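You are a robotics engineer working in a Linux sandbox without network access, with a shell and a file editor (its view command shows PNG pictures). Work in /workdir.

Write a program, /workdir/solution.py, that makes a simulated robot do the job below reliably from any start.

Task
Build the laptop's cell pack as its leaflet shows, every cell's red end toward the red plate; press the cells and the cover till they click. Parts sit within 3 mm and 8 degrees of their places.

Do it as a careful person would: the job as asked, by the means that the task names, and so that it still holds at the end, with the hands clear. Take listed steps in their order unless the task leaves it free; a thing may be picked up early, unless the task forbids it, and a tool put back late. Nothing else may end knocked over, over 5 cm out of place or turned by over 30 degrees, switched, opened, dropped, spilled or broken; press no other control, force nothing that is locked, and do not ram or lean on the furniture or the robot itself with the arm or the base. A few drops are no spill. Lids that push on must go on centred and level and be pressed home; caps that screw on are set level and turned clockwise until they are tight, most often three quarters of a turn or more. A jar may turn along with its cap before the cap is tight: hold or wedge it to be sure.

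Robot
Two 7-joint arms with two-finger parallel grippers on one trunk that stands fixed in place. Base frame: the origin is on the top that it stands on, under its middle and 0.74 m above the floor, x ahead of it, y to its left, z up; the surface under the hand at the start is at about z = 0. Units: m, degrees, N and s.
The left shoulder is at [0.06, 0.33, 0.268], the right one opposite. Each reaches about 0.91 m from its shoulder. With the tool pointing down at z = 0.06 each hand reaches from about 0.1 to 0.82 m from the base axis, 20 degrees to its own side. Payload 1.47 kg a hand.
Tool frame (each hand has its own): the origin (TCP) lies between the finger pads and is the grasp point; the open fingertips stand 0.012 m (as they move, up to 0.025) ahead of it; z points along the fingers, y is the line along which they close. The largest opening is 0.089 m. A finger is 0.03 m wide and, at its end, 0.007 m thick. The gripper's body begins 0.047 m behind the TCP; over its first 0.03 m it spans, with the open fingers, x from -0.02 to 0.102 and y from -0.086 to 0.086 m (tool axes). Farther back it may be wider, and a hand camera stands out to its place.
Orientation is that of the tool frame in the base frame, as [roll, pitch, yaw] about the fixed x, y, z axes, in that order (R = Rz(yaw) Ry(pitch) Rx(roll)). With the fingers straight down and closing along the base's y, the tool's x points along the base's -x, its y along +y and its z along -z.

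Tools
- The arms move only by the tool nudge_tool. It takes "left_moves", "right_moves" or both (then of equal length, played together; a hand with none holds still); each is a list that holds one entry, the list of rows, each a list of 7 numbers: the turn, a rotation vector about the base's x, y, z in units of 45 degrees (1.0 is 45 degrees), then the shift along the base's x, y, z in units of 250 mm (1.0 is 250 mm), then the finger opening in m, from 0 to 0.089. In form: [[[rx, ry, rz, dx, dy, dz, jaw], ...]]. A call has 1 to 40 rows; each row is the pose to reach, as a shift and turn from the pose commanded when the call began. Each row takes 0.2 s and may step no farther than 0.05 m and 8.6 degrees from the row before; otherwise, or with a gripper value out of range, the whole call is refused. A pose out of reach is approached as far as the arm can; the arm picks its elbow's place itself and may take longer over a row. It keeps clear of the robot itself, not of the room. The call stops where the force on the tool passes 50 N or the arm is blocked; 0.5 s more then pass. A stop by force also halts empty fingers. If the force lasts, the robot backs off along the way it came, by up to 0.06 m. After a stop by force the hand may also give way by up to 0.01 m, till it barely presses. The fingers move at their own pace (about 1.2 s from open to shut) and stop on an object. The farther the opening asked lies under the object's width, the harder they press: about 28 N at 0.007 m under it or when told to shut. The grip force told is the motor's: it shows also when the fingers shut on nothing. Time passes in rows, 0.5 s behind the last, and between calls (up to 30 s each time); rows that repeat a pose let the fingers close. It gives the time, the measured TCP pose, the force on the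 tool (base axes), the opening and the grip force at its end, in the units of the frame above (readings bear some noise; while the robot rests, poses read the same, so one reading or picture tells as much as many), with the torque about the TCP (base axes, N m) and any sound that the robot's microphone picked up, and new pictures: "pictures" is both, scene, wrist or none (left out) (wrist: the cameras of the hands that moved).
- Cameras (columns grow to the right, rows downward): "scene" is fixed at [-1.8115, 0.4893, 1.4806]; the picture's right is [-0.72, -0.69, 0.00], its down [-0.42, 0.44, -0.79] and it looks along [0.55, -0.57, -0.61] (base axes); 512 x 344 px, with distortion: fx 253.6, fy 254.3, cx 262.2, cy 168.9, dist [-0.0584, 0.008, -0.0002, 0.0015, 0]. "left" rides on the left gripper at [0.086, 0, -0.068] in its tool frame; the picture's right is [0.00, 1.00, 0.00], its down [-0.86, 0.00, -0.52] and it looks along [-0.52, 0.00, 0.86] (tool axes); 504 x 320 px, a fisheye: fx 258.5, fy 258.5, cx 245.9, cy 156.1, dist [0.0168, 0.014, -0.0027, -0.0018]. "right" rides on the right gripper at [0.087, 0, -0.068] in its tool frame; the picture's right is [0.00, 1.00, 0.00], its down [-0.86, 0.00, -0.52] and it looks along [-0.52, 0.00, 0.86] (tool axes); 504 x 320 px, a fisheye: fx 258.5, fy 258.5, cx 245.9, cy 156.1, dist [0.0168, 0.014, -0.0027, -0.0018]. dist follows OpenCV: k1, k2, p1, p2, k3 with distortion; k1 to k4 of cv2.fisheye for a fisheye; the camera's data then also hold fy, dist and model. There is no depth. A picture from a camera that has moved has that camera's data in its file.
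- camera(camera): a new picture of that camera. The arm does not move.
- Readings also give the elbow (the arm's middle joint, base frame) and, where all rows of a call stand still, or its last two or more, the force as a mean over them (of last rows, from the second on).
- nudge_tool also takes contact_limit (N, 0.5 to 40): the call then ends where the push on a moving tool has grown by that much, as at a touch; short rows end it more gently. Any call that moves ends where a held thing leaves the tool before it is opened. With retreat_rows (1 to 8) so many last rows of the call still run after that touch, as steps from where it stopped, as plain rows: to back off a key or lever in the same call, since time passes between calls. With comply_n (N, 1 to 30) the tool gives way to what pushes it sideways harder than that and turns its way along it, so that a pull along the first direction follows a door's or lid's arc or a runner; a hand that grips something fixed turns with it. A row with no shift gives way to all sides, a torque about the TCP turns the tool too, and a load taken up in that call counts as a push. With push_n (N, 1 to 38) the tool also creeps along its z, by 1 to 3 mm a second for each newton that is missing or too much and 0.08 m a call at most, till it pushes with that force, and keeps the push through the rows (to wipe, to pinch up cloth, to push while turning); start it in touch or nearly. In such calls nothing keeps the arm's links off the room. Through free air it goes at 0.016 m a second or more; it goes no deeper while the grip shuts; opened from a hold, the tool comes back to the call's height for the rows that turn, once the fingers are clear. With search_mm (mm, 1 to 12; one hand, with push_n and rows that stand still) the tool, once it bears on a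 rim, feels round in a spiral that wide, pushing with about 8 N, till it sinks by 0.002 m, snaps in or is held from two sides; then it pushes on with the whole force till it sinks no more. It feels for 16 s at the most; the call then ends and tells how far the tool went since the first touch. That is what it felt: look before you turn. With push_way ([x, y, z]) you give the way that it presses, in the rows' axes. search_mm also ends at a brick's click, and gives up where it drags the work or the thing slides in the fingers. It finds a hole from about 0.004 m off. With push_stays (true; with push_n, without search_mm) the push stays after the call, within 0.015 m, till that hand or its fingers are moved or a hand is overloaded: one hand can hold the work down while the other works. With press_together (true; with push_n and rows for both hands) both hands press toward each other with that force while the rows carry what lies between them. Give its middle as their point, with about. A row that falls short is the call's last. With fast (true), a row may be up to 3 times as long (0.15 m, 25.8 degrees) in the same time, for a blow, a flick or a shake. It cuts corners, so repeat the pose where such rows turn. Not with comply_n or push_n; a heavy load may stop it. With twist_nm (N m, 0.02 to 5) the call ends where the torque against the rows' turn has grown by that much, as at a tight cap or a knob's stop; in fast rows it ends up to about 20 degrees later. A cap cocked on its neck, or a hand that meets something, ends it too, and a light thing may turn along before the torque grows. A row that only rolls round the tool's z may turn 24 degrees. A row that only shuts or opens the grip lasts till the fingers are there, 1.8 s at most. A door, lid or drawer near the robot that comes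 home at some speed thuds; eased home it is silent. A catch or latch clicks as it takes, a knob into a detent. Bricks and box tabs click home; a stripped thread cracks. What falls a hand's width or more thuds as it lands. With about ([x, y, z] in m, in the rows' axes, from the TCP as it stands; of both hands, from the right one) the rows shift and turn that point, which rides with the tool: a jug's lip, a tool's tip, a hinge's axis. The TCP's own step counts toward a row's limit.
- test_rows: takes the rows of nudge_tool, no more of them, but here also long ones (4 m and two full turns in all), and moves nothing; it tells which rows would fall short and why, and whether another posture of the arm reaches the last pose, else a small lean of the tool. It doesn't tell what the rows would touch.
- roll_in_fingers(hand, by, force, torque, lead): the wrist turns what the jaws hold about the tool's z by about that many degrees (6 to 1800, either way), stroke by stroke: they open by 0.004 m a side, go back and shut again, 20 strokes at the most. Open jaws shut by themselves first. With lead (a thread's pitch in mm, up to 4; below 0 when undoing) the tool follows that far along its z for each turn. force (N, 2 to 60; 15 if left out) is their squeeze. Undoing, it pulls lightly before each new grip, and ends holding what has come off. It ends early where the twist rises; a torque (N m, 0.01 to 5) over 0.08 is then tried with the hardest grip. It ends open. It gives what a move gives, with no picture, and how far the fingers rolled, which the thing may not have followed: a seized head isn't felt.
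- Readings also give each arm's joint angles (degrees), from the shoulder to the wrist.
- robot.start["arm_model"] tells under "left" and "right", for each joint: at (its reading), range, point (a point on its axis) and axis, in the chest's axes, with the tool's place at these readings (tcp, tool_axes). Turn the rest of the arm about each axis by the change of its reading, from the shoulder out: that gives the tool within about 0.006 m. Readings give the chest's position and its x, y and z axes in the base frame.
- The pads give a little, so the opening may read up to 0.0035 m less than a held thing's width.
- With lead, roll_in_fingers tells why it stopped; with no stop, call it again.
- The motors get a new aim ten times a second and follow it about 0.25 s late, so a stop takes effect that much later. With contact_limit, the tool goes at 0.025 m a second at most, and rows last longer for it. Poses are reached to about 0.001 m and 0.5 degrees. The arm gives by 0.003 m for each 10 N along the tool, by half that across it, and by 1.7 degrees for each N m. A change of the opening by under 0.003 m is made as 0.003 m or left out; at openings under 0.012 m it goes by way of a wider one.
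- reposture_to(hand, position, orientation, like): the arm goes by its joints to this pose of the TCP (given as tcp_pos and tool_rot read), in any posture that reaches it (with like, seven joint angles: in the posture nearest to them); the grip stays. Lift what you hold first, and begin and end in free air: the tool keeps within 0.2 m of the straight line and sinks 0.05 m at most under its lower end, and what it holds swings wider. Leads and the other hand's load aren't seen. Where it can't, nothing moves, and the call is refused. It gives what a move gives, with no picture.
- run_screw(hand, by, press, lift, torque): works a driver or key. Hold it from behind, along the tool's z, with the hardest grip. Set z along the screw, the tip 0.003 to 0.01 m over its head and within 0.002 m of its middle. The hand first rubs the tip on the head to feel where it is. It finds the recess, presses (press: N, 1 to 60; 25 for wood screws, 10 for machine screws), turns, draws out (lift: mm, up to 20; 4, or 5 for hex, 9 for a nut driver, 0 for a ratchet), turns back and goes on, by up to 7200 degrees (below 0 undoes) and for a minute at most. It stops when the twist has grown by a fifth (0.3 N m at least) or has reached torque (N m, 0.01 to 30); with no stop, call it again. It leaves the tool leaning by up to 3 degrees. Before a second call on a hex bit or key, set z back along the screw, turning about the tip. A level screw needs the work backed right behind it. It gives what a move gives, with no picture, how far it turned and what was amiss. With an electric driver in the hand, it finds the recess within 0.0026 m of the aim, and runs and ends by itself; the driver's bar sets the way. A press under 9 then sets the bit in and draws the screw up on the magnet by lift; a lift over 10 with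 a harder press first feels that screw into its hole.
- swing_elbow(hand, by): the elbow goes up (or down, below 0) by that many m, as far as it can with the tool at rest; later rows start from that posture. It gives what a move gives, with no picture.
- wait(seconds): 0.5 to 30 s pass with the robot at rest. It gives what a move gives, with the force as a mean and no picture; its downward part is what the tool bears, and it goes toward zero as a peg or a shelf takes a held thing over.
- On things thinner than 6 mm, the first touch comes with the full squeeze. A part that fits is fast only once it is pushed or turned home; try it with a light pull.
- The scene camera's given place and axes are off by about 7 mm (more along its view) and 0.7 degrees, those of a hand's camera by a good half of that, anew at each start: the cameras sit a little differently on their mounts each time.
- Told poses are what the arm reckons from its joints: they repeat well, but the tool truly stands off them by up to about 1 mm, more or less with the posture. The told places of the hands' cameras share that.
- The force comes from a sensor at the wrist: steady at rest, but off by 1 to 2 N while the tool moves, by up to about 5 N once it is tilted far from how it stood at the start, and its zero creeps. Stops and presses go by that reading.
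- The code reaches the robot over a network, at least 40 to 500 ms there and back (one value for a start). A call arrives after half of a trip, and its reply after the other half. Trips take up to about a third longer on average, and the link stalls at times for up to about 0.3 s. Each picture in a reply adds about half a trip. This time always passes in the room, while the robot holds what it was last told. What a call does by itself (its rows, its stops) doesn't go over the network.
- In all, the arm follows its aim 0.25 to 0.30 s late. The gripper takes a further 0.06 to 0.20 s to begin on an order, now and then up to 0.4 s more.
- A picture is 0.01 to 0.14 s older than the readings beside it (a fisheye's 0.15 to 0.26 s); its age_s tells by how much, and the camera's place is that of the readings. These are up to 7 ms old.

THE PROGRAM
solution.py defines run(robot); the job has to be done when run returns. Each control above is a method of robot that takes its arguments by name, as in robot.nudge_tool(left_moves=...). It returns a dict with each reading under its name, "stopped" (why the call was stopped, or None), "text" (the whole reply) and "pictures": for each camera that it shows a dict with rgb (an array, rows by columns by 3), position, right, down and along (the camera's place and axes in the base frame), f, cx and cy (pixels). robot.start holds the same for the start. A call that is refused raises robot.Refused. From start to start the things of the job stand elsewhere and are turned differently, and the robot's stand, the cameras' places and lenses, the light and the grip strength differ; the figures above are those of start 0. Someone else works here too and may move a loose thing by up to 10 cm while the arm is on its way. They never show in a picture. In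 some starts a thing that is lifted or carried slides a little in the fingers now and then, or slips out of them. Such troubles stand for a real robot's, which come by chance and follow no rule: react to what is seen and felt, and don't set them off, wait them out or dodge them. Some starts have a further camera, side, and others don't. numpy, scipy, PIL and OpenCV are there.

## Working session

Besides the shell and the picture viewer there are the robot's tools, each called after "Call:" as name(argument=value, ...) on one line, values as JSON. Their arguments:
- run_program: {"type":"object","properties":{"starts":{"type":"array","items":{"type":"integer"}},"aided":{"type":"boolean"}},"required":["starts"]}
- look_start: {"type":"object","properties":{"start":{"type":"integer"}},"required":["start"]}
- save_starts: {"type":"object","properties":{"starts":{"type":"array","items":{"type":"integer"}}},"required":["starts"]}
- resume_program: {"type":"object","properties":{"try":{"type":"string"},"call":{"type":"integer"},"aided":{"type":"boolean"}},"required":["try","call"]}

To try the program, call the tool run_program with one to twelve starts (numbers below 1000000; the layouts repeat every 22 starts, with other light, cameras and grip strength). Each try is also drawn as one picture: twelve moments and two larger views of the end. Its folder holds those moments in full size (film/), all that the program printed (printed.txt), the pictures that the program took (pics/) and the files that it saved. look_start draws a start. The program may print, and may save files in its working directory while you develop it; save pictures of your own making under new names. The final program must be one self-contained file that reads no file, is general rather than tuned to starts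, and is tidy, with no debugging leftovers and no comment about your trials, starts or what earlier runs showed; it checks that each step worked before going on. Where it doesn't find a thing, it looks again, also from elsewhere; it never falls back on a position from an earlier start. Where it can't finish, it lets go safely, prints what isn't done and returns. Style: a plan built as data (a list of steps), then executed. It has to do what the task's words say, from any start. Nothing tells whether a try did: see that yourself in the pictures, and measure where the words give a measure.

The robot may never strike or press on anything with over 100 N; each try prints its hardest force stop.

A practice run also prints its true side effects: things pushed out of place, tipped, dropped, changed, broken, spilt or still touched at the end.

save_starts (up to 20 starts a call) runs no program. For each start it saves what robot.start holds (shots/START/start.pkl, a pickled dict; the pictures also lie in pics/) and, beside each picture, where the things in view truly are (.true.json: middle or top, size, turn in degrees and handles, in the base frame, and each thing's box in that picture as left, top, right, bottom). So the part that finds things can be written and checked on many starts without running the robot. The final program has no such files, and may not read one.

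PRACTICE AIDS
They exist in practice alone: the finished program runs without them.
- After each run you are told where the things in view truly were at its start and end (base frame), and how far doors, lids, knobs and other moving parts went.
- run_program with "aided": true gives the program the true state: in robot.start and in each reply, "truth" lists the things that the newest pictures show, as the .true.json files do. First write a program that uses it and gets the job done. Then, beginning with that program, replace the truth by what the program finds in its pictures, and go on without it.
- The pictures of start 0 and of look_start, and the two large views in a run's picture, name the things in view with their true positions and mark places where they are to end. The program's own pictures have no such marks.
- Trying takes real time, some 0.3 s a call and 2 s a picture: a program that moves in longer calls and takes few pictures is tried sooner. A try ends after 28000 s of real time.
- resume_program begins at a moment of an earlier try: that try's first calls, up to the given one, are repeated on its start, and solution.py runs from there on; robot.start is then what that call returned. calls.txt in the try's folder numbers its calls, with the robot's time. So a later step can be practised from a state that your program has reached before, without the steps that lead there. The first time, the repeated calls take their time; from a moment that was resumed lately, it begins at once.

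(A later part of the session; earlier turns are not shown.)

```bash
cd /workdir && cat src/f_finding.py src/g_motion.py
```

```text
# ---------------------------------------------------------------- finding things

PITCH = 3 * MM
TABLE_GRID = np.stack(np.meshgrid(np.arange(-0.06, 0.9, PITCH), np.arange(-0.9, 1.1, PITCH), 0.0, indexing='ij'),
                      -1)[:, :, 0]


def overhead(views, level, steepest=1.3):
    """A grid of points at a level above the table, and maps of the colours seen there (a half where unseen)."""
    eyes = np.array([view.camera[:3, 3] for view in views])
    low, high = (eyes[:, :2] - steepest * eyes[:, 2:]).min(0), (eyes[:, :2] + steepest * eyes[:, 2:]).max(0)
    rows, columns = (slice(*np.searchsorted(line, [low[k], high[k]]))
                     for k, line in enumerate((TABLE_GRID[:, 0, 0], TABLE_GRID[0, :, 1])))
    points = TABLE_GRID[rows, columns] + [0, 0, level]
    total, maps = np.full(points.shape[:2], 1e-6, np.float32), {}
    for view, eye in zip(views, eyes):
        slant = np.linalg.norm(points[..., :2] - eye[:2], axis=-1) / eye[2]
        weight = np.float32((slant < steepest) * view.shows(points, 2) / (1 + slant ** 2) ** 3)
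        pixels = view.pixels(points)
        total += weight
        for colour, image in view.classes.items():
            maps[colour] = maps.get(colour, 0.5e-6) + weight * sample(image, pixels)
    return points, {colour: cv2.GaussianBlur(each / total, (0, 0), 0.7) for colour, each in maps.items()}, total > 1e-5


def spot(views, kind, least=0.3, steepest=1.3):
    """The places where the colours match a kind's pattern, with their scores; the best first."""
    points, maps, seen = overhead(views, kind.level * MM, steepest)
    pad = int(max(kind.size) * MM / 2 / PITCH) + 10
    maps = {colour: cv2.copyMakeBorder(each, *[pad] * 4, cv2.BORDER_CONSTANT, value=0.5) for colour, each in maps.items()}
    best, yaws = np.zeros(seen.shape, np.float32), np.zeros(seen.shape)
    for yaw in kind.yaws:
        score = np.ones_like(best)
        for colour, wanted, xs, ys in kind.pattern:
            shifts = np.rint(carried(pose(yaw=yaw), box(xs, ys, [0]))[:, :2] / PITCH).astype(int) + pad
            share = sum(maps[colour][i:i + seen.shape[0], j:j + seen.shape[1]] for i, j in shifts) / len(shifts)
            score *= share if wanted else 1 - 0.8 * share
        yaws[score > best] = yaw
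        best = np.maximum(best, score)
    best *= seen
    found = []
    while best.max(initial=0) > least and len(found) < 12:
        peak = np.unravel_index(best.argmax(), best.shape)
        place = pose(*points[peak][:2], kind.height, yaws[peak])
        found.append((float(best[peak]), place))
        best[(abs(carried(inverse(place), points)[..., :2]) < np.array(kind.size[:2]) * MM * [0.6, 0.8]).all(-1)] = 0
    return found


# ---------------------------------------------------------------- moving the arms

CLUTTER = 0.03
MAST = [(-0.03, 0, 0.9, 0.04), (0, 0, 0.08, 0.056)]
HEAD = (np.array([[0.0, 0.0, 0.85]]), np.array([0.1]))
GIVE = 0.3 * MM
JOINT_WEIGHTS = np.array([1.0, 1.0, 0.8, 0.8, 0.5, 0.5, 0.2])


def column(side):
    """The posts that an arm stands on: x, y, top and radius."""
    return [(*shoulder(side)[:2], 0.3, 0.068), (*shoulder(side)[:2], 0.076, 0.081)]


def awkwardness(side, joints):
    """A cost for a low elbow, a wrist that is bent backward and a wrung upper arm."""
    return (2 * ramp(links(side, joints)[0][:, 2, 2], 0.5, 0.2) + 2.5 * ramp(joints[:, 5], 0.4, 0)
            + 1.5 * ramp(abs(joints[:, 2]), 1.9, 2.7))


class Room:
    """The walls ahead and to the left, and the stands. Until these are seen, the far half of the table is taken."""

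    def __init__(self):
        self.walls = np.array([0.7, 0.5])
        self.stands = None

    def gaps(self, middles, radii):
        gaps = [(self.walls - middles[..., :2]).min(-1) - 0.02]
        if self.stands is None:
            gaps.append(np.maximum(0.38 - middles[..., 0], middles[..., 2] - 0.275))
        gaps += [STAND.hull.gaps(carried(inverse(place), middles)) - 0.006 for place in self.stands or ()]
        return np.min(gaps, 0) - radii

    def find_walls(self, views):
        """The table stands in a corner: the walls are where it ends."""
        points, maps, _ = overhead(views, 0.0, 2.2)
        table = cv2.morphologyEx(np.uint8(maps['table'] > 0.7), cv2.MORPH_OPEN, np.ones((11, 11), np.uint8)) > 0
        if table.any():
            self.walls = np.maximum(self.walls, np.quantile(points[table][:, :2], 0.998, axis=0) - 0.01)

    def find_stands(self, views):
        self.stands = []
        for _, place in spot(views, STAND, 0.25, 2.0):
            if all(distance(place, other) > 0.39 for other in self.stands) and place[0, 3] > 0.3:
                self.stands.append(place)


@dataclass
class Visit:
    """A pose of one arm's tool, and the postures on its way straight up from there."""
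    arm: 'Arm'
    tool: np.ndarray
    rise: float
    way: np.ndarray
    gap: float
    load: tuple
    cost: float

    @property
    def hover(self):
        return raised(self.tool, self.rise)

    def balls(self):
        middles, radii = arm_balls(self.arm.side, self.way[[0, -1]], self.gap, self.load)
        return middles.reshape(-1, 3), np.tile(radii, 2)


class Body:
    """The robot, with its latest readings."""

    def __init__(self, robot):
        self.robot, self.reply, self.room = robot, robot.start, Room()
        self.clicks = 0
        self.leeway = 0.0   # how much closer than otherwise the arms may come to things
        self.random = np.random.default_rng(0)
        self.arms = [Arm(self, side) for side in SIDES]

    def call(self, control, **arguments):
        try:
            self.reply = getattr(self.robot, control)(**arguments)
        except self.robot.Refused as refusal:
            raise Trouble(f'{control} was refused: {refusal}')
        self.clicks += any(sound in str(self.reply.get('heard')) for sound in ('snap', 'click'))
        return self.reply['stopped']


class Arm:
    def __init__(self, body, side):
        self.body, self.side = body, side
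        self.mount = CAMERA_MOUNT.copy()
        self.aim, self.jaw = self.tool, FULL_GAP
        self.held, self.hold = None, None
        self.shunned, self.barred = [], []   # postures and tool poses that have failed

    def reading(self, name):
        return np.array(self.body.reply[f'{self.side}_{name}'])

    @property
    def tool(self):
        return pose(*self.reading('tcp_pos'), *self.reading('tool_rot')[::-1])

    @property
    def joints(self):
        return np.radians(self.reading('joint angles'))

    @property
    def gap(self):
        return float(self.reading('finger_gap'))

    @property
    def other(self):
        return next(arm for arm in self.body.arms if arm is not self)

    @property
    def load(self):
        return self.held.kind.balls(self.hold) if self.held else ()

    def balls(self):
        return arm_balls(self.side, self.joints, self.gap, self.load)

    def grips(self, kind):
        width = kind.size[1] * MM
        return abs(self.gap - width) < min(3 * MM, 0.6 * width)

    def clearances(self, joints, gap, load, other=None, low=False):
        """For each posture, the gaps to the room, the table and the robot. When low, the fingers may come down."""
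        middles, radii = arm_balls(self.side, joints, gap, load)
        fore, wrist = np.s_[FIRST_FOREARM_BALL:], np.s_[FIRST_WRIST_BALL:]
        gaps = [self.body.room.gaps(middles, radii), ball_gaps(middles, radii, *HEAD),
                *(post_gaps(middles, radii, post) for post in MAST + column(self.other.side)),
                (middles[..., 2] - radii - CLUTTER)[..., :len(ARM_BALLS) if low else None],
                *(post_gaps(middles[..., fore, :], radii[fore], post) for post in column(self.side)),
                ball_gaps(middles[..., wrist, :], radii[wrist],
                          middles[..., :FIRST_FOREARM_BALL, :], radii[:FIRST_FOREARM_BALL])]
        if other:
            gaps.append(ball_gaps(middles, radii, *other) - 0.01)
        return np.stack([each.min(-1) for each in gaps], -1) + self.body.leeway

    def visit(self, tool, rise=0.0, gap=FULL_GAP, load=(), start=None):
        """The best way for this arm to come down to a pose from so far above, or None if there is none."""
        if any(in_line(tool, barred) and tool[2, 3] < barred[2, 3] + 0.01 for barred in self.barred):
            return None
        joints = postures(self.side, tool)
        joints = joints[limit_margin(joints) > 4]
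        for shunned in self.shunned:
            joints = joints[abs(joints - shunned).max(1) > 0.25]
        if not len(joints):
            return None
        start = self.joints if start is None else start

        def costs(ways):
            room = self.clearances(ways, gap, load, low=True).min((1, 2))
            margin = limit_margin(ways).min(1)
            agility = np.linalg.svd(jacobian(self.side, ways), compute_uv=False)[..., -1].min(1)
            effort = np.linalg.norm((ways[:, -1] - start) * JOINT_WEIGHTS, axis=1)
            cost = (3 * ramp(room, 0.05, 0) ** 2 + 2 * ramp(margin, 20, 4) ** 2 + 2 * ramp(agility, 0.1, 0.02) ** 2
                    + awkwardness(self.side, ways[:, 0]) + 0.4 * effort)
            return np.where((room > 0) & (margin > 4) & (agility > 0.02), cost, np.inf)

        cost = costs(joints[:, None])
        best = np.argsort(cost)[:np.isfinite(cost).sum()]
        if not len(best):
            return None
        ways = follow(self.side, joints[np.r_[best[:6], best[6::4]]], np.array([0, 0, rise]))
        cost = costs(ways)
        return Visit(self, tool, rise, ways[cost.argmin()], gap, load, cost.min()) if np.isfinite(cost.min()) else None

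    def route(self, goal, other):
        """Postures that lead to the goal on straight lines of the joints, clear of everything."""
        start, gap, load = self.joints, self.gap, self.load
        at_ends = self.clearances(np.array([start, goal]), gap, load, other)

        def free(joints):
            from_ends = np.linalg.norm((joints[:, None] - [start, goal]) * JOINT_WEIGHTS, axis=-1)
            needed = np.minimum((at_ends + 0.03 * from_ends[..., None]).min(1), 0.02) - 0.004
            return (self.clearances(joints, gap, load, other) > needed).all(1) & (limit_margin(joints) > -1)

        random, nodes, tested = self.body.random, np.array([start, goal]), {}
        for spread in (0.0, 0.25, 0.5, 0.9):
            if spread:
                extra = start + random.uniform(0, 1, (300, 1)) * (goal - start)
                extra += random.normal(0, spread, extra.shape) * random.uniform(0.3, 1, (300, 1))
                nodes = np.vstack([nodes, extra[free(extra) & (limit_margin(extra) > 8)][:60]])
            lengths = np.linalg.norm((nodes[:, None] - nodes) * JOINT_WEIGHTS, axis=-1) + 0.1
            for _ in range(500):
                for edge in (edge for edge, passable in tested.items() if not passable):
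                    lengths[edge] = lengths[edge[::-1]] = 0
                before = dijkstra(lengths, indices=0, return_predecessors=True)[1]
                if before[1] < 0:
                    break
                path = [1]
                while path[0]:
                    path.insert(0, before[path[0]])
                for edge in zip(path, path[1:]):
                    if edge not in tested:
                        ends = nodes[list(edge)]
                        tested[edge] = free(np.linspace(*ends, 3 + int(abs(ends[1] - ends[0]).max() / 0.05))).all()
                    if not tested[edge]:
                        break
                else:
                    return list(nodes[path[1:]])
        self.shunned.append(goal)
        raise Trouble(f'the {self.side} arm finds no free way')

    def reposture(self, goal, tool):
        """Tells whether the robot found a way to the posture."""
        try:
            stopped = self.body.call('reposture_to', hand=self.side, position=tool[:3, 3].tolist(),
                                     orientation=Rotation.from_matrix(tool[:3, :3]).as_euler('xyz', True).tolist(),
                                     like=np.degrees(goal).tolist())
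        except Trouble:
            return False
        self.settle(tool)
        if stopped:
            raise Trouble(f'the {self.side} arm was stopped on its way: {stopped}')
        return True

    def swing(self, goal, tool=None):
        """Goes to a posture by the joints, in parts that the robot keeps to; tells whether it did."""
        track = links(self.side, np.linspace(self.joints, goal, 13))[0][:, 5]
        astray = np.linalg.norm(track - np.linspace(track[0], track[-1], 13), axis=1).max()
        stride = np.degrees(abs(goal - self.joints)[:6].max())
        short = stride < 50 and astray < 0.12 and track[:, 2].min() > track[[0, -1], 2].min() - 0.03
        tool = tool_pose(self.side, goal) if tool is None else tool
        if short and self.reposture(goal, tool):
            return np.degrees(abs(goal - self.joints).max()) < 15
        if stride > 14 or stride > 4 and distance(self.tool, tool) > 0.05:
            return self.swing((self.joints + goal) / 2) and self.swing(goal, tool)
        try:
            self.move(tool, 0.02)
        except Trouble:
            return False
        return True

    def travel(self, goal, tool=None, tries=3):
        for _ in range(tries):
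            *stops, _ = self.route(goal, self.other.balls())
            if all(self.swing(stop) for stop in stops) and self.swing(goal, tool):
                return
        self.shunned.append(goal)
        raise Trouble(f'the {self.side} arm does not get to its posture')

    def park(self, clear_of):
        """Gets out of the way of these balls, unless it is already."""
        def parked(room):
            gaps = ball_gaps(*self.balls(), *clear_of)
            return gaps.min() > 0.005 and gaps[SHOULDER_BALLS:].min() > room and self.tool[2, 3] > 0.2

        if parked(0.06):
            return
        spots = [pose(*shoulder(self.side)[:2], height, SIDES[self.side] * angle) @ pose(reach) @ DOWN
                 for angle, reach, height in product(range(-75, 136, 30), (0.2, 0.32), (0.34, 0.5))]
        joints = np.vstack([postures(self.side, spot)[::5] for spot in spots])
        joints[:, 6] = np.clip(self.joints[6], -2.6, 2.6)
        room = self.clearances(joints, self.gap, self.load, self.other.balls()).min(1)
        gaps = ball_gaps(*arm_balls(self.side, joints, self.gap, self.load), *clear_of)
        cost = (np.linalg.norm((joints - self.joints) * JOINT_WEIGHTS, axis=1) + awkwardness(self.side, joints)
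                + 10 * ramp(gaps.min(1), 0.04, 0) + 4 * ramp(gaps[:, FIRST_FOREARM_BALL:].min(1), 0.25, 0.05))
        cost[(limit_margin(joints) < 10) | (room < 0.02) | (gaps.min(1) < 0.01)] = np.inf
        for _ in range(4 * np.isfinite(cost).any()):
            goal = joints[cost.argmin()]
            cost[abs(joints - goal).max(1) < 0.4] += 2
            with suppress(Trouble):
                self.travel(goal, tries=1)
            if parked(0.01):
                return
        raise Trouble(f'the {self.side} arm cannot make way')

    def go_above(self, visit, *later):
        """Goes to the top of a visit's way, the other arm making way for this visit and the later ones."""
        try:
            self.other.park([np.concatenate(each) for each in zip(*(each.balls() for each in (visit, *later)))])
        except Trouble:
            self.shunned.append(visit.way[0])
            raise
        self.travel(visit.way[-1], visit.hover)

    def settle(self, aim):
        """Keeps track of the pose that the arm is told to hold, which lies near the one that it reads."""
        shift, turn = difference(self.tool, aim)
        self.aim = self.tool
        self.aim[:3, 3] += np.clip(shift, -0.7 * MM, 0.7 * MM)
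        self.aim[:3, :3] = Rotation.from_rotvec(np.clip(turn, -0.005, 0.005)).as_matrix() @ self.aim[:3, :3]

    def rows(self, target, stride, rests=0):
        shift, turn = difference(self.aim, target)
        count = int(np.ceil(max(np.linalg.norm(shift) / stride, np.linalg.norm(turn) / 0.14, 0.1)))
        shares = np.r_[np.linspace(0, 1, min(count, 40 - rests) + 1)[1:], np.ones(rests)]
        rows = [[*(share * np.degrees(turn) / 45), *(share * shift / 0.25), self.jaw] for share in shares]
        return {f'{self.side}_moves': [np.array(rows).tolist()]}

    def move(self, target, stride=0.03, rests=0, **options):
        """Moves through free air on a straight line."""
        stopped = self.body.call('nudge_tool', **self.rows(target, stride, rests), **options)
        self.settle(target)
        if stopped:
            raise Trouble(f'the {self.side} hand was {stopped}')
        self.expect(target)

    def lift(self):
        if self.tool[2, 3] < 0.09:
            self.move(raised(self.aim, 0.1 - self.tool[2, 3]))

    def expect(self, target):
        if distance(self.tool, target) > 3.5 * MM:
            self.barred.append(target)
            raise Trouble(f'the {self.side} hand falls short')

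    def feel(self, target, force=3.0, stride=1.5 * MM):
        """Moves on a straight line till something is touched; tells whether that was so."""
        idle = self.reading('force')
        stopped = self.body.call('nudge_tool', **self.rows(target, stride), contact_limit=force)
        self.settle(self.tool if stopped else target)
        touched = bool(stopped) or np.linalg.norm(self.reading('force') - idle) > 0.6 * force
        if not touched:
            self.expect(target)
        return touched

    def wiggle(self):
        """Slides the held thing round in small circles under a light push, so that it drops over a rim."""
        count = np.arange(1, 25)
        size = np.minimum(0.3 + count / 20, 1) * (count < 24)
        rows = np.zeros((24, 7))
        rows[:, 2] = size * np.sin(1.25 * count) / 45
        rows[:, 3:5] = (size * [np.cos(count * np.pi / 4), np.sin(count * np.pi / 4)]).T * 2.2 * MM / 0.25
        rows[:, 6] = self.jaw
        self.body.call('nudge_tool', **{f'{self.side}_moves': [rows.tolist()]}, push_n=5)
        self.aim = raised(self.tool, -GIVE * self.reading('force')[2])

    def push(self, depth):
        """Aims that much lower, against whatever is there; gives the upward force."""
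        target = raised(self.aim, -depth)
        stopped = self.body.call('nudge_tool', **self.rows(target, 2 * MM, 2))
        self.aim = self.tool if stopped else target
        return np.inf if stopped else self.reading('force')[2]

    def grip(self, opening):
        self.jaw = float(opening)
        self.body.call('nudge_tool', **self.rows(self.aim, 1.0))

    def view(self, picture):
        covers = [(hand_shape(self.gap), self.tool)] + [(STAND.shape, place) for place in self.body.room.stands or ()]
        load = [(self.held.kind.shape, self.tool @ self.hold)] if self.held else []
        return View(picture, self.tool, self.mount, covers, load)

    def look(self, target=None):
        """A picture of the hand's camera, after a move if there is a target."""
        self.move(self.aim if target is None else target, rests=0 if target is None else 2, pictures='wrist')
        return self.view(self.body.reply['pictures'][self.side])
```

```bash
cd /workdir && cat src/h_bench.py
```

```text
# ---------------------------------------------------------------- keeping track of the things

# Where the hands look from: side, x, y and yaw. The later ones are for things that the first do not show.
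LOOKOUTS = [('left', 0.3, 0.3, 0), ('left', 0.3, 0.3, 180), ('left', 0.3, 0.55, 180), ('left', 0.3, 0.55, 0),
            ('right', 0.3, -0.25, 0), ('right', 0.3, -0.25, 180), ('right', 0.3, 0.02, 180), ('right', 0.3, 0.02, 0)]
FURTHER_LOOKOUTS = [('right', 0.48, 0.0, 180), ('right', 0.48, -0.3, 180), ('left', 0.48, 0.3, 180),
                    ('right', 0.25, -0.5, 180), ('right', 0.3, -0.5, 0), ('left', 0.3, 0.75, 180),
                    ('left', 0.3, 0.75, 0), ('left', 0.48, 0.55, 180), ('left', 0.2, 0.15, 120),
                    ('right', 0.2, -0.15, 240), ('left', 0.2, 0.52, 270), ('right', 0.2, -0.52, 90)]
LOOKOUT_HEIGHT = 0.34
COUNTS = {SHELL: 1, COVER: 1, PLATE_RACK: 1, BOARD_RACK: 1, CELL: 6}
SLOTS = [pose(x * MM, 0, 13.8 * MM, 90) for x in (-60, -20, 20, 60)]
DIRECTED = (SHELL, COVER, CELL)
BARCODE = box(range(-38, 25), (1.5, 3, 4.5), [10])
RED_END = box((25, 27, 29), (-3, 0, 3), [8.5])
CONNECTOR = box((33, 36, 39, 42), [-2.5], (1, 3, 5))
HALF_TURN = pose(yaw=180)
FLAT, FREE = (10, 10, 0, 0, 0, 10), (10, 10, 5, 0, 10, 10)


def levelled(place, height):
    return pose(*place[:2, 3], height, heading(place))


def turned_like(place, other):
    """The place, or the same turned end for end if that is more like the other."""
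    return place if place[:3, 0] @ other[:3, 0] >= 0 else place @ HALF_TURN


def fit_thing(kind, shape, views, guesses, slack, reaches=(8, 4, 2, 2), covers=()):
    """The best fit from several guesses, tried till one is trusted. A cell matches only with its red end right."""
    fits = []
    for guess in guesses:
        fits.append(fit(views, shape, guess, slack, reaches, covers))
        if kind is CELL:
            redness = views[-1].share('red', carried(fits[-1].place, RED_END))
            fits[-1].match *= 0.4 + 0.6 * ramp(np.nan_to_num(redness, nan=0.3), 0.05, 0.4)
        if fits[-1].match >= kind.trusted:
            break
    return max(fits, key=lambda each: each.match)


def slid(place, shifts=(0, 7, -7)):
    return [place @ pose(shift * MM) for shift in shifts]


class Bench:
    """What lies where."""

    def __init__(self, body):
        self.body, self.parts, self.overview = body, [], []
        self.shell_shape = Shape(*SHELL.shape.solids, *mark_solids())

    def every(self, kind):
        return [part for part in self.parts if part.kind is kind]

    def loose(self, kind):
        return [part for part in self.every(kind) if part.base is not self.shell]

    @property
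    def shell(self):
        return next(iter(self.every(SHELL)), None)

    def lies_on_shell(self, place):
        return bool(self.shell) and self.shell.gaps(np.r_[place[:2, 3], 5 * MM]) < 0

    def shape(self, kind):
        return self.shell_shape if kind is SHELL else kind.shape

    def seat(self, part, seat):
        part.base, part.local = self.shell, seat
        self.shell_shape = Shape(*self.shell_shape.solids, *(solid.moved(seat) for solid in part.kind.shape.solids))

    # -- reading pictures

    def measure(self, kind, views, guesses, covers=()):
        """Fits a thing that lies on the table. A cell or the cover may also lie higher, on something."""
        shape = self.shape(kind)
        found = fit_thing(kind, shape, views, [levelled(each, kind.height) for each in guesses], FLAT, covers=covers)
        if kind is CELL or kind is COVER and found.match < kind.trusted:
            free = fit_thing(kind, shape, views, [found.place] * int(found.match > 0.6) + guesses, FREE, covers=covers)
            height, slope = free.place[2, 3] - kind.height, abs(free.place[2, 0])
            if free.match >= found.match and (height > 1.8 * MM or slope > 0.05 and height > 0):
                found = free
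        if kind is COVER:
            found.place = min(found.place, found.place @ HALF_TURN,
                              key=lambda place: views[-1].lightness(carried(place, BARCODE)))
        return found

    def sightings(self, kind, view, covers=()):
        """Fits of all loose things of a kind that a picture shows, with how sure each is."""
        found, eye = [], view.camera[:3, 3]
        for score, guess in spot([view], kind, 0.25 if kind is CELL else 0.45):
            if any(part.base and part.gaps(guess[:3, 3]) < -2 * MM for part in self.every(kind)):
                continue
            on_shell = kind in (CELL, COVER) and self.lies_on_shell(guess)
            toward_eye = (eye - guess[:3, 3]) / (eye[2] - guess[2, 3])
            guesses = [pose(*(lift * MM * toward_eye)) @ guess for lift in ((8, 16, 0) if on_shell else (0,))]
            best = max((self.measure(kind, [view], [each @ turn for each in guesses], covers)
                        for turn in ((pose(), HALF_TURN) if kind in (SHELL, CELL) else (pose(),))),
                       key=lambda each: each.match)
            if best.match > (0.6 if on_shell else 0.5):
                found.append((score * best.match, best))
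        return found

    def register(self, kind, views):
        """Adds the things of a kind that are missing, as far as these pictures show them."""
        found = [(sure / (1 + distance(each.place, view.camera) ** 2 * 5), each.place)
                 for view in views for sure, each in self.sightings(kind, view)]
        for _, place in sorted(found, key=lambda each: -each[0]):
            taken = any(other.gaps(place[:3, 3]) < 5 * MM for other in self.every(kind))
            if not taken and len(self.every(kind)) < COUNTS[kind]:
                self.parts.append(Part(kind, place))

    def track(self, part, views, covers=()):
        """Updates a thing's place from close pictures; tells whether they show it."""
        if part.base:
            return self.track(part.base, views, covers) and self.track_on_base(part, views, covers)
        found = self.measure(part.kind, views, slid(part.place), covers)
        if found.match < part.kind.trusted:
            others = [other for other in self.every(part.kind) if other is not part]
            fits = [each for _, each in self.sightings(part.kind, views[-1], covers)
                    if distance(each.place, part.place) < 0.15
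                    and all(other.gaps(each.place[:3, 3]) > 0 for other in others)]
            found = max([found] + fits, key=lambda each: each.match)
        if found.match < 0.5:
            return False
        part.place = found.place if part.kind in DIRECTED else turned_like(found.place, part.place)
        return True

    def track_on_base(self, part, views, covers):
        found = fit(views, part.kind.shape, part.place, (3, 2, 0.2, 0, 0, 3), (4, 2, 2), covers)
        if found.match < 0.45:
            return False
        part.place = found.place
        return True

    # -- going to look

    def look_from(self, arm, tool):
        visit = arm.visit(tool, 0.0, arm.gap, arm.load)
        if visit:
            try:
                arm.go_above(visit)
                return arm.look()
            except Trouble:
                pass
        return None

    def look_out(self, side, x, y, yaw):
        arm = next(arm for arm in self.body.arms if arm.side == side)
        return self.look_from(arm, pose(x, y, LOOKOUT_HEIGHT, yaw) @ DOWN)

    def look_at(self, place, height, yaws, arms=None):
        """A picture from above a place, with the hand that gets there most easily."""
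        tools = [pose(*place[:2, 3], height, heading(place) + yaw) @ pose(shift) @ DOWN
                 for yaw in yaws for shift in (0.0, -0.05)]
        visits = [arm.visit(tool, 0.0, arm.gap, arm.load) for arm in arms or self.body.arms for tool in tools]
        for visit in sorted(filter(None, visits), key=lambda visit: visit.cost)[:3]:
            view = self.look_from(visit.arm, visit.tool)
            if view:
                return view
        return None

    def search(self, kind, near=None):
        """Looks round for missing things of a kind, first where one was last."""
        lookouts = LOOKOUTS + FURTHER_LOOKOUTS
        if near is not None:
            view = self.look_at(near, 0.24, (0, 90, 180, 270))
            self.register(kind, [view] if view else [])
            lookouts = sorted(lookouts, key=lambda lookout: np.hypot(*(near[:2, 3] - lookout[1:3])))
        for lookout in lookouts:
            if len(self.every(kind)) == COUNTS[kind]:
                return
            view = self.look_out(*lookout)
            self.register(kind, [view] if view else [])

    def recover(self, part):
        """Finds a thing again that is not where it was."""
        lost = part.base or part
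        lost.failures.clear()
        self.parts.remove(lost)
        if lost.kind not in COUNTS:
            return
        known = list(self.parts)
        self.search(lost.kind, lost.place)
        found = [each for each in self.parts if each not in known]
        if found:
            lost.place = found[0].place if lost.kind in DIRECTED else turned_like(found[0].place, lost.place)
            self.parts.remove(found[0])
        if found or lost.kind is not CELL:
            self.parts.append(lost)

    def calibrate(self, arm):
        """Finds how the hand's camera sits on its mount, on a thing that it can easily look at from all round."""
        def effort(part):
            visits = [arm.visit(pose(*part.place[:2, 3], 0.1, heading(part.place) + yaw) @ DOWN)
                      for yaw in (0, 90, 180, 270)]
            return sum(min(visit.cost, 6) if visit else 6 for visit in visits) - 4 * (part.kind is SHELL)

        targets = sorted((part for part in self.parts if part.kind is not CELL), key=effort)
        return any(self.calibrate_on(arm, part) for part in targets[:1] + targets)

    def calibrate_on(self, arm, part):
        shape, views, places = self.shape(part.kind), [], []
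        for height, yaw in ((0.2, 90), (0.1, 90), (0.1, 180), (0.1, 270), (0.1, 0)):
            view = self.look_at(part.place, height, (yaw, yaw + 35, yaw - 35)[:3 if views else 1], [arm])
            if view and not views:
                self.track(part, [view])
            found = view and fit([view], shape, part.place, (10, 10, 4, 1, 1, 5), (16, 8, 4, 2, 2))
            if found and found.match > 0.5:
                views.append(view)
                places.append(found.place)
                part.place = levelled(found.place, part.kind.height)
        if len(views) < 4:
            return False
        mount, place, match = adjust_mount(views, shape, places, part.place)
        if match < 0.5:
            return False
        arm.mount[:], part.place = mount, place
        return True

    def take_stock(self, kinds):
        room = self.body.room
        room.find_stands(self.overview)
        for view in self.overview:
            view.covers[1:] = [(STAND.shape, place) for place in room.stands]
        self.parts = self.every(SHELL)
        for kind in kinds:
            self.register(kind, self.overview)

    def survey(self):
        """Looks over the table, calibrates the hands' cameras and reads the pictures anew."""
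        start = self.body.reply['pictures']
        self.overview = [arm.view(start[arm.side]) for arm in self.body.arms if arm.side in start]
        for lookout in LOOKOUTS:
            self.body.room.find_walls(self.overview)
            self.overview += filter(None, [self.look_out(*lookout)])
        self.take_stock((SHELL, COVER, PLATE_RACK, BOARD_RACK))
        self.find(SHELL)
        for arm in self.body.arms:
            self.calibrate(arm)
        self.take_stock((COVER, PLATE_RACK, BOARD_RACK, CELL))

    def find(self, kind):
        """The loose things of a kind; if none is known, they are looked for."""
        if not self.loose(kind):
            if kind in COUNTS:
                self.search(kind)
            elif kind is BOARD:
                self.find_board(self.find(BOARD_RACK)[0])
            else:
                self.find_plates(self.find(PLATE_RACK)[0])
        if not self.loose(kind):
            raise Trouble(f'no {kind.name} was found')
        return self.loose(kind)

    def close_view(self, part, yaws, height=0.12):
        view = self.look_at(part.place, height, yaws)
        if not view:
            raise Trouble(f'no hand can look at the {part.kind.name}')
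        if not self.track(part, [view]):
            self.recover(part)
            raise Trouble(f'the {part.kind.name} is not where it was')
        return view

    def find_plates(self, rack):
        """Tells the plates in the rack by the colour of their upper edges."""
        view = self.close_view(rack, (90, 270))
        self.parts = [part for part in self.parts if part.base is not rack]
        edge, slots = box(range(-20, 21, 5), [0], (6.5, 8)), {}
        for slot in SLOTS:
            shares = {paint: np.nan_to_num(view.share(colour, carried(rack.place @ slot, edge)))
                      for paint, colour in (('red', 'red'), ('black', 'dark'), ('white', 'white'))}
            shares['black'] -= shares['red']
            paint = max(shares, key=shares.get)
            if shares[paint] > 0.35:
                slots[paint] = slot[0, 3]
                self.parts.append(Part(PLATES[paint], slot, rack))
        if slots.get('red', 0) > slots.get('black', 0):
            for part in (part for part in self.parts if part.base is rack):
                part.local = part.local @ HALF_TURN

    def find_board(self, rack):
        """The board's white connector marks its leading end, on the face with the chips."""
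        plain = None
        for yaws in ((90, 270), (90,), (270,)):
            view = self.close_view(rack, yaws, 0.08)
            slot = pose(z=14 * MM)
            if carried(inverse(rack.place), view.camera[:3, 3])[1] > 0:
                slot = slot @ HALF_TURN
            board = Part(BOARD, slot, rack)
            if self.track_on_base(board, [view], ()):
                ends = [view.lightness(carried(board.place, CONNECTOR * [way, 1, 1])) for way in (1, -1)]
                if ends[0] > 1.45 * ends[1]:
                    return self.parts.append(board)
                plain = Part(BOARD, board.local @ HALF_TURN, rack)
        self.parts += filter(None, [plain])

    def free_room(self, ignored):
        """A grid of points on the table, and how far each is from the nearest thing but the ignored one."""
        points, maps, _ = overhead(self.overview, 0.0)
        bare = np.uint8(maps['table'] > 0.7)
        bare[ignored.gaps(points + [0, 0, ignored.place[2, 3] + MM]) < 0.015] = 1
        for part in (part for part in self.parts if part is not ignored):
            bare[part.gaps(points + [0, 0, part.place[2, 3] + MM]) < 0] = 0
        return points, cv2.distanceTransform(bare, cv2.DIST_L2, 5) * PITCH

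    def free_places(self, part):
        """Places on the bare table with room for a thing and the fingers."""
        points, room = self.free_room(part)
        return points[::7, ::7][room[::7, ::7] > part.kind.size[0] * MM / 2 + 0.015]

    def roomy_place(self):
        """The place near the shell's own that leaves the hands the most room beside the arms' columns."""
        points, room = self.free_room(self.shell)
        spine, outline = box(range(-80, 81, 20), [0], [0]), box(range(-110, 111, 10), (-29, 0, 29), [0])

        def cost(step):
            place = self.shell.place @ pose(step[0] * MM, step[1] * MM, 0, step[2])
            apart = min(np.linalg.norm((carried(place, spine) - shoulder(side))[:, :2], axis=1).min() for side in SIDES)
            cells = (carried(place, outline) - points[0, 0])[None, :, 1::-1] / PITCH
            return (max(0.195 - apart, 0) + 3 * max(0.015 - sample(room, cells).min(), 0)
                    + 0.2 * MM * np.linalg.norm(step))

        steps = [step for step in product(range(-40, 41, 5), range(-40, 41, 5), range(-12, 13, 4))
                 if np.hypot(*step[:2]) <= 40]
        x, y, yaw = min(steps, key=cost)
        return self.shell.place @ pose(x * MM, y * MM, 0, yaw)
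```

```bash
cd /workdir && cat src/i_job.py
```

```text
# ---------------------------------------------------------------- the job

@dataclass
class Handling:
    """How a kind of part is held and put in; in mm and degrees."""
    openings: tuple   # of the fingers as they come down
    squeeze: float    # the opening asked to hold it
    release: float    # the opening that lets it go
    bite: float       # how far the fingertips reach below its middle
    deepest: float    # how far a corner of theirs may reach below its middle
    offsets: tuple    # where along its length it may be held
    leans: tuple      # how the hand may lean along it and across it
    floor: float      # how far above the table the fingers stay as it is put in; it falls the rest of the way
    play: float       # how far short of that it may stop and yet be in


LEANS = ((0, 0), (20, 0), (-20, 0))
CELL_LEANS = tuple(product((0, 20, -20, 40, -40), (0, 20, -20)))
HANDLING = {**{kind: Handling((18,), 0, 13, -2.7, 0.3, (0,), LEANS, 12.3, 5) for kind in PLATES.values()},
            BOARD: Handling((20,), 0, 13, -3.5, 0.3, (0,), LEANS, 12.3, 5),
            CELL: Handling((36, 27), 8, 23, 4, 7.5, (0, -10, 10, -20, 20), CELL_LEANS, 21.6, 0),
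            COVER: Handling((76, 68), 45, 68, 2.8, 8, (0, -15, 15), LEANS, 2, 2.5)}
# Where a part is offered to its seat, one place after the other: along and across the part, in mm.
OFFERS = ((0, 0), (1, 0), (-1, 0), (0, 1), (0, -1), (2, 0), (-2, 0), (0, 2), (0, -2))
RISE = 0.07
LEEWAYS = (0.0, 5 * MM, 10 * MM)
RIB_OPENING = 14 * MM
SEAT_PLAY = 2.5 * MM
PRESS_LIMIT = 46.0
TRIES = 12


@dataclass(eq=False)
class Step:
    """A part, its seat in the shell's frame, and whether it is pressed till it clicks."""
    name: str
    kind: Kind
    seat: np.ndarray
    clicks: bool = False

    @property
    def seatings(self):
        """Some parts fit either way round."""
        return [self.seat] + ([] if self.kind in (CELL, BOARD) else [self.seat @ HALF_TURN])


def seat(x, y, z, yaw=0):
    return pose(x * MM, y * MM, z * MM, yaw)


# The shell's x runs toward the red plate, its y toward the guard board; a cell's x runs toward its red end.
PLAN = [Step('red plate', PLATES['red'], seat(103.5, -2, 11.3, 90)),
        Step('black plate', PLATES['black'], seat(-103.5, -2, 11.3, 90)),
        Step('first white plate', PLATES['white'], seat(34.5, -2, 11.3, 90)),
        Step('second white plate', PLATES['white'], seat(-34.5, -2, 11.3, 90)),
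        Step('guard board', BOARD, seat(0, 23.4, 11.5)),
        *(Step(f'cell {1 + k}', CELL, seat(x, y, 11.6), clicks=True)
          for k, (y, x) in enumerate(product((9.1, -13.1), (69, 0, -69)))),
        Step('cover', COVER, seat(0, 0, 15.5), clicks=True)]


@dataclass
class Grasp:
    """A way to take a part: the tool's pose in the part's frame, and the fingers' opening."""
    part: Part
    tool: np.ndarray
    opening: float
    cost: float

    @property
    def hold(self):
        return gripped(inverse(self.tool))

    def visit(self, arm):
        """The arm's way to this grasp. It costs more, the more it is like those that have failed."""
        visit = arm.visit(self.part.place @ self.tool, RISE, self.opening)
        for failed_arm, tool in self.part.failures if visit else ():
            shift, turn = (np.linalg.norm(each) for each in difference(tool, self.tool))
            visit.cost += 0.5 + 6 * (arm is failed_arm) * ramp(turn + 10 * shift, 0.9, 0)
        return visit


def gripped(hold):
    """A part's pose in the tool's frame once the fingers have shut on it and squared it."""
    along, across = unit(hold[:3, 0] * [1, 0, 1]), np.array([0, np.sign(hold[1, 1]), 0])
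    squared = np.eye(4)
    squared[:3] = np.column_stack([along, across, np.cross(along, across), hold[:3, 3] * [1, 0, 1]])
    return squared


def finger_points(opening, tip):
    """Points on the ends of both fingers, in the tool's frame."""
    return np.vstack([box(range(-15, 16, 5), way * (opening / 2 + np.array([0, thick / 2, thick])), [tip / MM - back])
                      for way in (1, -1) for thick, back in ((7, 0), (12, 14))])


def release_pose(kind, hold, place):
    """The tool's pose as it lets a part go into a seat at this place."""
    tool, handling = place @ inverse(hold), HANDLING[kind]
    fingers = finger_points(handling.release, fingertip(kind.size[1] * MM))
    return raised(tool, max(handling.floor * MM - carried(tool, fingers)[:, 2].min(), 0))


def touch_pose(place):
    """The pose at which the shut fingers, pointing down along this place's z, touch it with their lowest part."""
    tool = place @ DOWN
    points = carried(tool, finger_points(0, fingertip(0.0)))
    lowest = points[points[:, 2] < points[:, 2].min() + 0.5 * MM].mean(0)
    return pose(*(place[:3, 3] - lowest)) @ tool


class Job:
    def __init__(self, robot):
        self.body = Body(robot)
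        self.bench = Bench(self.body)
        self.offered = None   # the part that has been let go over its seat, and its pose in the shell's frame

    @property
    def carrier(self):
        return next((arm for arm in self.body.arms if arm.held), None)

    # -- choosing

    def grasps(self, part):
        handling = HANDLING[part.kind]
        others = [other for other in self.bench.parts if other not in (part, part.base)
                  and other.kind not in (PLATE_RACK, BOARD_RACK) and distance(other.place, part.place) < 0.2]
        tip = fingertip(part.kind.size[1] * MM)
        for flip, offset, lean, opening in product((0, 180), handling.offsets, handling.leans, handling.openings):
            fingers = finger_points(opening, tip)
            tool = pose(offset * MM, 0, 0, flip, *lean) @ pose(z=tip - handling.bite * MM) @ DOWN
            sunk = max(-handling.deepest * MM - carried(tool, fingers)[:, 2].min(), 0)
            tool = tool @ pose(z=sunk / tool[2, 2])
            room = min((other.gaps(carried(part.place @ tool, fingers)).min() for other in others), default=1.0)
            cost = (0.5 * (opening < handling.openings[0]) + 8 * ramp(room, 4 * MM, -4 * MM) ** 2 + sunk / MM / 2
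                    + abs(offset) / 12 + np.abs(lean).sum() / 10 + abs(offset * lean[0]) / 100)
            yield Grasp(part, tool, opening * MM, cost)

    def visit_holding(self, arm, kind, hold, tool, start=None):
        return arm.visit(tool, RISE, HANDLING[kind].release * MM, kind.balls(hold), start)

    def way_in(self, step, arm, hold, start=None):
        """The visit that takes a held part to its seat, and its pose in the shell's frame."""
        if hold[2, 2] > -0.9:
            return None, None
        for seating in step.seatings:
            tool = release_pose(step.kind, hold, self.bench.shell.place @ seating)
            put = self.visit_holding(arm, step.kind, hold, tool, start)
            if put:
                put.cost += 0 if seating is step.seat else 8
                return put, seating
        return None, None

    def choose(self, step, parts, least=np.inf):
        """The best grasp that costs less than given, and its visits. For a step, the same hand puts the part in."""
        best = None
        grasps = sorted((grasp for part in parts for grasp in self.grasps(part)), key=lambda grasp: grasp.cost)
        for grasp, arm in product(grasps, self.body.arms):
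            visits = [grasp.visit(arm) if grasp.cost < least - 0.5 else None]
            if step and visits[0] and grasp.cost + visits[0].cost < least:
                visits.append(self.way_in(step, arm, grasp.hold, visits[0].way[-1])[0])
            if all(visits) and grasp.cost + sum(visit.cost for visit in visits) < least:
                best, least = (grasp, *visits), grasp.cost + sum(visit.cost for visit in visits)
        return best

    def resting_places(self, arm, part):
        """Where a part may be laid down: where it came from and, unless that is a rack, on the bare table."""
        shell = self.bench.shell.place
        if part.base or part.place[2, 3] < part.kind.height + 2 * MM:
            yield part.place
        if not part.base:
            points = self.bench.free_places(part)
            handy = np.array([0.33, 0.5 * (shell[1, 3] + shoulder(arm.side)[1] / 3), 0])
            points = points[np.argsort(np.linalg.norm(points - handy, axis=1))][:96:8]
            for point, turn in product(points, (0, 180, 90, 270)):
                yield pose(*point[:2], part.kind.height, heading(shell) + turn)

    def stopover(self, step, arm, part, hold):
        """A visit that lays a part down. For a step, a hand can take the part from there to its seat."""
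        for place in self.resting_places(arm, part):
            put = self.visit_holding(arm, part.kind, hold, place @ inverse(hold))
            if put and (not step or put.cost < 5 and self.choose(step, [Part(part.kind, place)], 10)):
                return put
        return None

    # -- handling

    def home_in(self, arm, grasp, visit):
        """Looks at a part from ever closer; gives the tool's pose for the grasp."""
        part, views = grasp.part, [arm.look()]
        while True:
            before = part.place
            if not self.bench.track(part, views[-2:]) and not self.bench.track(part, views[-1:]):
                self.bench.recover(part)
                raise Trouble(f'the {part.kind.name} is not where it was')
            tool = part.place @ grasp.tool
            shift, turn = difference(visit.tool, tool)
            if np.linalg.norm(shift) > 0.012 or np.linalg.norm(turn) > 0.25:
                part.failures.clear()
                raise Trouble(f'the {part.kind.name} has moved')
            if len(views) > 2 or len(views) > 1 and distance(before, part.place) < 2 * MM:
                return tool
            views.append(arm.look(raised(tool, 0.032)))

    def take(self, grasp, visit, *later):
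        arm, part = visit.arm, grasp.part
        part.failures.append((arm, grasp.tool))
        arm.go_above(visit, *later)
        arm.grip(grasp.opening)
        tool = self.home_in(arm, grasp, visit)
        arm.move(raised(tool, 0.02))
        arm.feel(tool, 4.0, 3 * MM)
        if distance(arm.tool, tool) > 2.5 * MM:
            raise Trouble(f'the fingers do not get down beside the {part.kind.name}')
        arm.grip(HANDLING[part.kind].squeeze * MM)
        if not arm.grips(part.kind):
            arm.grip(grasp.opening)
            raise Trouble(f'the {part.kind.name} is not between the fingers')
        arm.held, arm.hold = part, gripped(inverse(arm.tool) @ part.place)
        part.failures.clear()
        arm.move(raised(arm.aim, 0.015), 5 * MM)
        arm.move(raised(tool, RISE))

    def check_grip(self, arm):
        if not arm.grips(arm.held.kind):
            raise Trouble(f'the {arm.held.kind.name} has slipped out')

    def measure_hold(self, arm, view):
        """Sees whether the held part has slid in the fingers."""
        kind, place = arm.held.kind, arm.tool @ arm.hold
        bare = copy(view)
        bare.load = []
        guesses = slid(place, (0, 7, -7, 14, -14)) + [place @ pose(pitch=pitch) for pitch in (8, -8, 16, -16)]
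        guesses += slid(place @ HALF_TURN, (0, 10, -10)) if kind is CELL else []
        unmoved = fit_thing(kind, kind.shape, [bare], [place], (0.25, 0.5, 0.25, 0, 0.25, 0.5), (2, 2))
        found = fit_thing(kind, kind.shape, [bare], guesses, (3, 1, 1, 0, 2, 1), (6, 3, 2, 2))
        if found.match > max(unmoved.match + 0.17, 0.6) or found.match > 0.95 and distance(found.place, place) > 2.5 * MM:
            arm.hold = gripped(inverse(arm.tool) @ found.place)

    def sight_shell(self, views, covers=()):
        shell = self.bench.shell
        if not self.bench.track(shell, views, covers):
            self.bench.recover(shell)
            raise Trouble('the shell is not where it was')

    def line_up(self, arm, visit, seating):
        """Looks at the held part and the shell from close above; gives the tool's pose that puts the part in."""
        kind, shell = arm.held.kind, self.bench.shell
        view = arm.look()
        for _ in range(3):
            self.check_grip(arm)
            if kind in (CELL, COVER):
                self.measure_hold(arm, view)
            before = shell.place
            if kind is not COVER:
                self.sight_shell([view])
            tool = release_pose(kind, arm.hold, shell.place @ seating)
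            shift, turn = difference(visit.tool, tool)
            if np.linalg.norm(shift) > 0.015 or np.linalg.norm(turn) > 0.25:
                raise Trouble(f'the shell or the {kind.name} has moved')
            if arm.tool[2, 3] < tool[2, 3] + 0.04 and distance(before, shell.place) < 2 * MM:
                break
            view = arm.look(raised(tool, 0.035))
        return tool

    def lower(self, arm, tool):
        """Lowers the held part into its seat; tells whether it went in."""
        handling = HANDLING[arm.held.kind]
        if not handling.play:
            return not arm.feel(tool, 2.0)
        arm.feel(raised(tool, -2 * MM))
        if arm.held.kind is COVER and handling.play < (arm.tool[2, 3] - tool[2, 3]) / MM < 9:
            arm.wiggle()
        return arm.tool[2, 3] - tool[2, 3] < handling.play * MM

    def insert(self, arm, visit, seating):
        """Carries the held part to its seat and lets it go there."""
        kind = arm.held.kind
        if kind is COVER:
            views = [self.bench.look_from(arm, raised(visit.hover, 0.01) @ pose(y=way * 0.11)) for way in (1, -1)]
            if any(views):
                self.sight_shell(list(filter(None, views)))
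        arm.go_above(visit)
        for along, across in OFFERS:
            tool = self.line_up(arm, visit, seating)
            place = tool @ arm.hold @ pose(along * MM, across * MM)
            tool = place @ inverse(arm.hold)
            arm.move(raised(tool, (23 + kind.size[2] / 2) * MM - place[2, 3]), 0.015, 2)
            went_in = self.lower(arm, tool)
            self.check_grip(arm)
            if went_in:
                self.offered = arm.held, seating
                self.let_go(arm)
                return arm.move(raised(arm.aim, 0.015), 5 * MM)
            arm.move(raised(arm.aim, tool[2, 3] + 0.035 - arm.aim[2, 3]), 0.015)
        arm.barred.append(visit.tool)
        raise Trouble(f'the {kind.name} does not go in')

    def let_go(self, arm):
        part = arm.held
        part.base = None
        part.place, arm.held = arm.tool @ arm.hold, None
        arm.grip(HANDLING[part.kind].release * MM)

    def lay_down(self, arm, step=None):
        part, rack = arm.held, arm.held.base
        visit = self.stopover(step, arm, part, arm.hold) or self.stopover(None, arm, part, arm.hold)
        if not visit:
            raise Trouble(f'there is no place to put the {part.kind.name} down')
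        arm.go_above(visit)
        arm.move(raised(visit.tool, 0.025))
        arm.feel(raised(visit.tool, -2 * MM), stride=3 * MM)
        self.let_go(arm)
        arm.move(visit.hover)
        if rack:
            self.bench.recover(part)

    def reach_over(self, choices, gap):
        """Brings a hand above the easiest of some poses in the shell's frame, each given with a cost.
        Gives the arm and that pose."""
        shell, best, least = self.bench.shell, None, np.inf
        for (cost, local), arm in product(choices, self.body.arms):
            if not cost and in_line(arm.tool, shell.place @ local, 0.03) and arm.tool[2, 3] < 0.15:
                return arm, local
        for arm in self.body.arms:
            arm.lift()
        for (cost, local), arm in product(sorted(choices, key=lambda choice: choice[0]), self.body.arms):
            visit = arm.visit(shell.place @ local, RISE, gap) if cost < least else None
            if visit and cost + visit.cost < least:
                best, least = (visit, local), cost + visit.cost
        if not best:
            raise Trouble('no hand gets above the shell')
        best[0].arm.go_above(best[0])
        return best[0].arm, best[1]

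    def hover_over(self, arm, local, lying=None):
        """Sees the shell again from close above a pose in its frame, with a part that lies loose in it.
        Gives that pose."""
        shell = self.bench.shell
        planned = shell.place @ local
        view = arm.look(raised(planned, 0.03))
        if lying and lying[0].kind is COVER:
            found = fit_thing(COVER, COVER.shape, [view], slid(shell.place @ lying[1]), (10, 10, 3, 0, 2, 10))
            if found.match > 0.6 and abs(found.place[2, 3] - lying[1][2, 3]) < 3 * MM:
                shell.place = levelled(found.place @ inverse(lying[1]), 0.0)
        else:
            self.sight_shell([view], [(lying[0].kind.shape, shell.place @ lying[1])] if lying else [])
        if not in_line(shell.place @ local, planned):
            raise Trouble('the shell has moved')
        return shell.place @ local

    def draw_out(self, target):
        """Draws the empty shell over the table by its middle rib."""
        shell = self.bench.shell
        choices = [(1, touch_pose(seat(x, -2, 5, yaw))) for x in (0, 69, -69) for yaw in (0, 180)]
        arm, local = self.reach_over(choices, RIB_OPENING)
        arm.grip(RIB_OPENING)
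        tool = self.hover_over(arm, local)
        arm.move(raised(tool, 0.012))
        if arm.feel(tool, 4.0):
            raise Trouble('the fingers do not get down beside the rib')
        arm.grip(0.0)
        try:
            arm.feel(target @ local, 8.0, 3 * MM)
        finally:
            shell.place = levelled(arm.tool @ inverse(local), 0.0)
            arm.grip(RIB_OPENING)
            arm.lift()
        self.sight_shell([arm.look()])

    def press_home(self, step, part, seating):
        """Feels that a part lies down in its seat, and presses it there if it is to click."""
        top = raised(seating, part.kind.size[2] * MM / 2)
        arm, local = self.reach_over([(np.abs(lean).sum() / 15, touch_pose(top @ pose(0, 0, 0, yaw, *lean)))
                                      for yaw in (0, 180) for lean in HANDLING[part.kind].leans], 0.0)
        tool = self.hover_over(arm, local, (part, seating))
        arm.move(raised(tool, 0.025))
        arm.grip(0.0)
        idle = arm.reading('force')[2]
        touched = arm.feel(raised(tool, -4 * MM), stride=2 * MM)
        if touched and part.kind is COVER and arm.tool[2, 3] > tool[2, 3] + SEAT_PLAY:
            arm.wiggle()
        seated = touched and abs(arm.tool[2, 3] - tool[2, 3]) < SEAT_PLAY
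        for _ in range(10 * (seated and step.clicks)):
            if self.body.clicks or arm.push(1.8 * MM) - idle > PRESS_LIMIT:
                break
        arm.move(raised(arm.tool, 0.01), 5 * MM)
        arm.lift()
        if not seated:
            self.offered = None
            self.bench.recover(part)
            raise Trouble(f'the {part.kind.name} does not lie in its seat')
        if step.clicks and not self.body.clicks:
            raise Trouble('there was no click')

    # -- the steps

    def prepare(self):
        """Finds the things, and draws the shell a little away from a column that would hinder the hands."""
        self.bench.survey()
        target = self.bench.roomy_place()
        for _ in range(3):
            if not 0.012 < distance(self.bench.shell.place, target) < 0.045:
                return
            try:
                self.draw_out(target)
            except Trouble as trouble:
                print(f'shell: {trouble}')

    def fetch(self, step):
        """Takes a part for a step; one that has strayed onto the shell comes first."""
        parts = self.bench.find(step.kind)
        parts = [part for part in parts if self.bench.lies_on_shell(part.place)] or parts
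        for self.body.leeway in LEEWAYS:
            way = self.choose(step, parts)
            if way:
                return self.take(*way)
            way = self.choose(None, parts)
            if way and self.stopover(step, way[1].arm, way[0].part, way[0].hold):
                return self.take(*way)
        self.bench.recover(parts[0])
        raise Trouble(f'no hand can bring the {step.kind.name} to its seat')

    def advance(self, step):
        """Takes a step further from where it stands; tells whether it is done."""
        if not self.offered:
            if not self.carrier:
                self.fetch(step)
            arm = self.carrier
            put, seating = self.way_in(step, arm, arm.hold)
            if not put:
                self.lay_down(arm, step)
                return False
            self.insert(arm, put, seating)
        self.press_home(step, *self.offered)
        self.bench.seat(*self.offered)
        return True

    def back_off(self, step):
        """Gets the hands up after some trouble, and goes after what has slipped out of them."""
        for arm in self.body.arms:
            if arm.held:
                arm.grip(arm.jaw)
            lost = arm.held if arm.held and not arm.grips(arm.held.kind) else None
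            if lost:
                self.let_go(arm)
                self.offered = next(((lost, seating) for seating in step.seatings
                                     if in_line(lost.place, self.bench.shell.place @ seating)), None)
            arm.lift()
            if lost and not self.offered:
                self.bench.recover(lost)

    def carry_out(self, step):
        """Tries a step again and again; tells whether it is done."""
        troubled, self.offered, self.body.clicks, self.body.leeway = False, None, 0, 0.0
        for arm in self.body.arms:
            arm.shunned, arm.barred = [], []
        for _ in range(TRIES):
            try:
                if troubled:
                    self.back_off(step)
                if self.advance(step):
                    return True
            except Trouble as trouble:
                print(f'{step.name}: {trouble}')
                troubled = True
        return False

    def withdraw(self):
        """Lays down what is still held, and takes the hands away from the pack."""
        for arm in self.body.arms:
            arm.shunned, arm.barred = [], []
            with suppress(Trouble):
                arm.lift()
                if arm.held:
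                    self.lay_down(arm)
        for arm in self.body.arms if self.bench.shell else ():
            with suppress(Trouble):
                arm.park((self.bench.shell.place[None, :3, 3], np.array([0.12])))


def run(robot):
    job, steps = Job(robot), list(PLAN)
    try:
        job.prepare()
        while steps and job.carry_out(steps[0]):
            steps.pop(0)
    except Trouble as trouble:
        print(trouble)
    finally:
        job.withdraw()
        print('Not done: ' + ', '.join(step.name for step in steps) if steps else 'The pack is built.')
```

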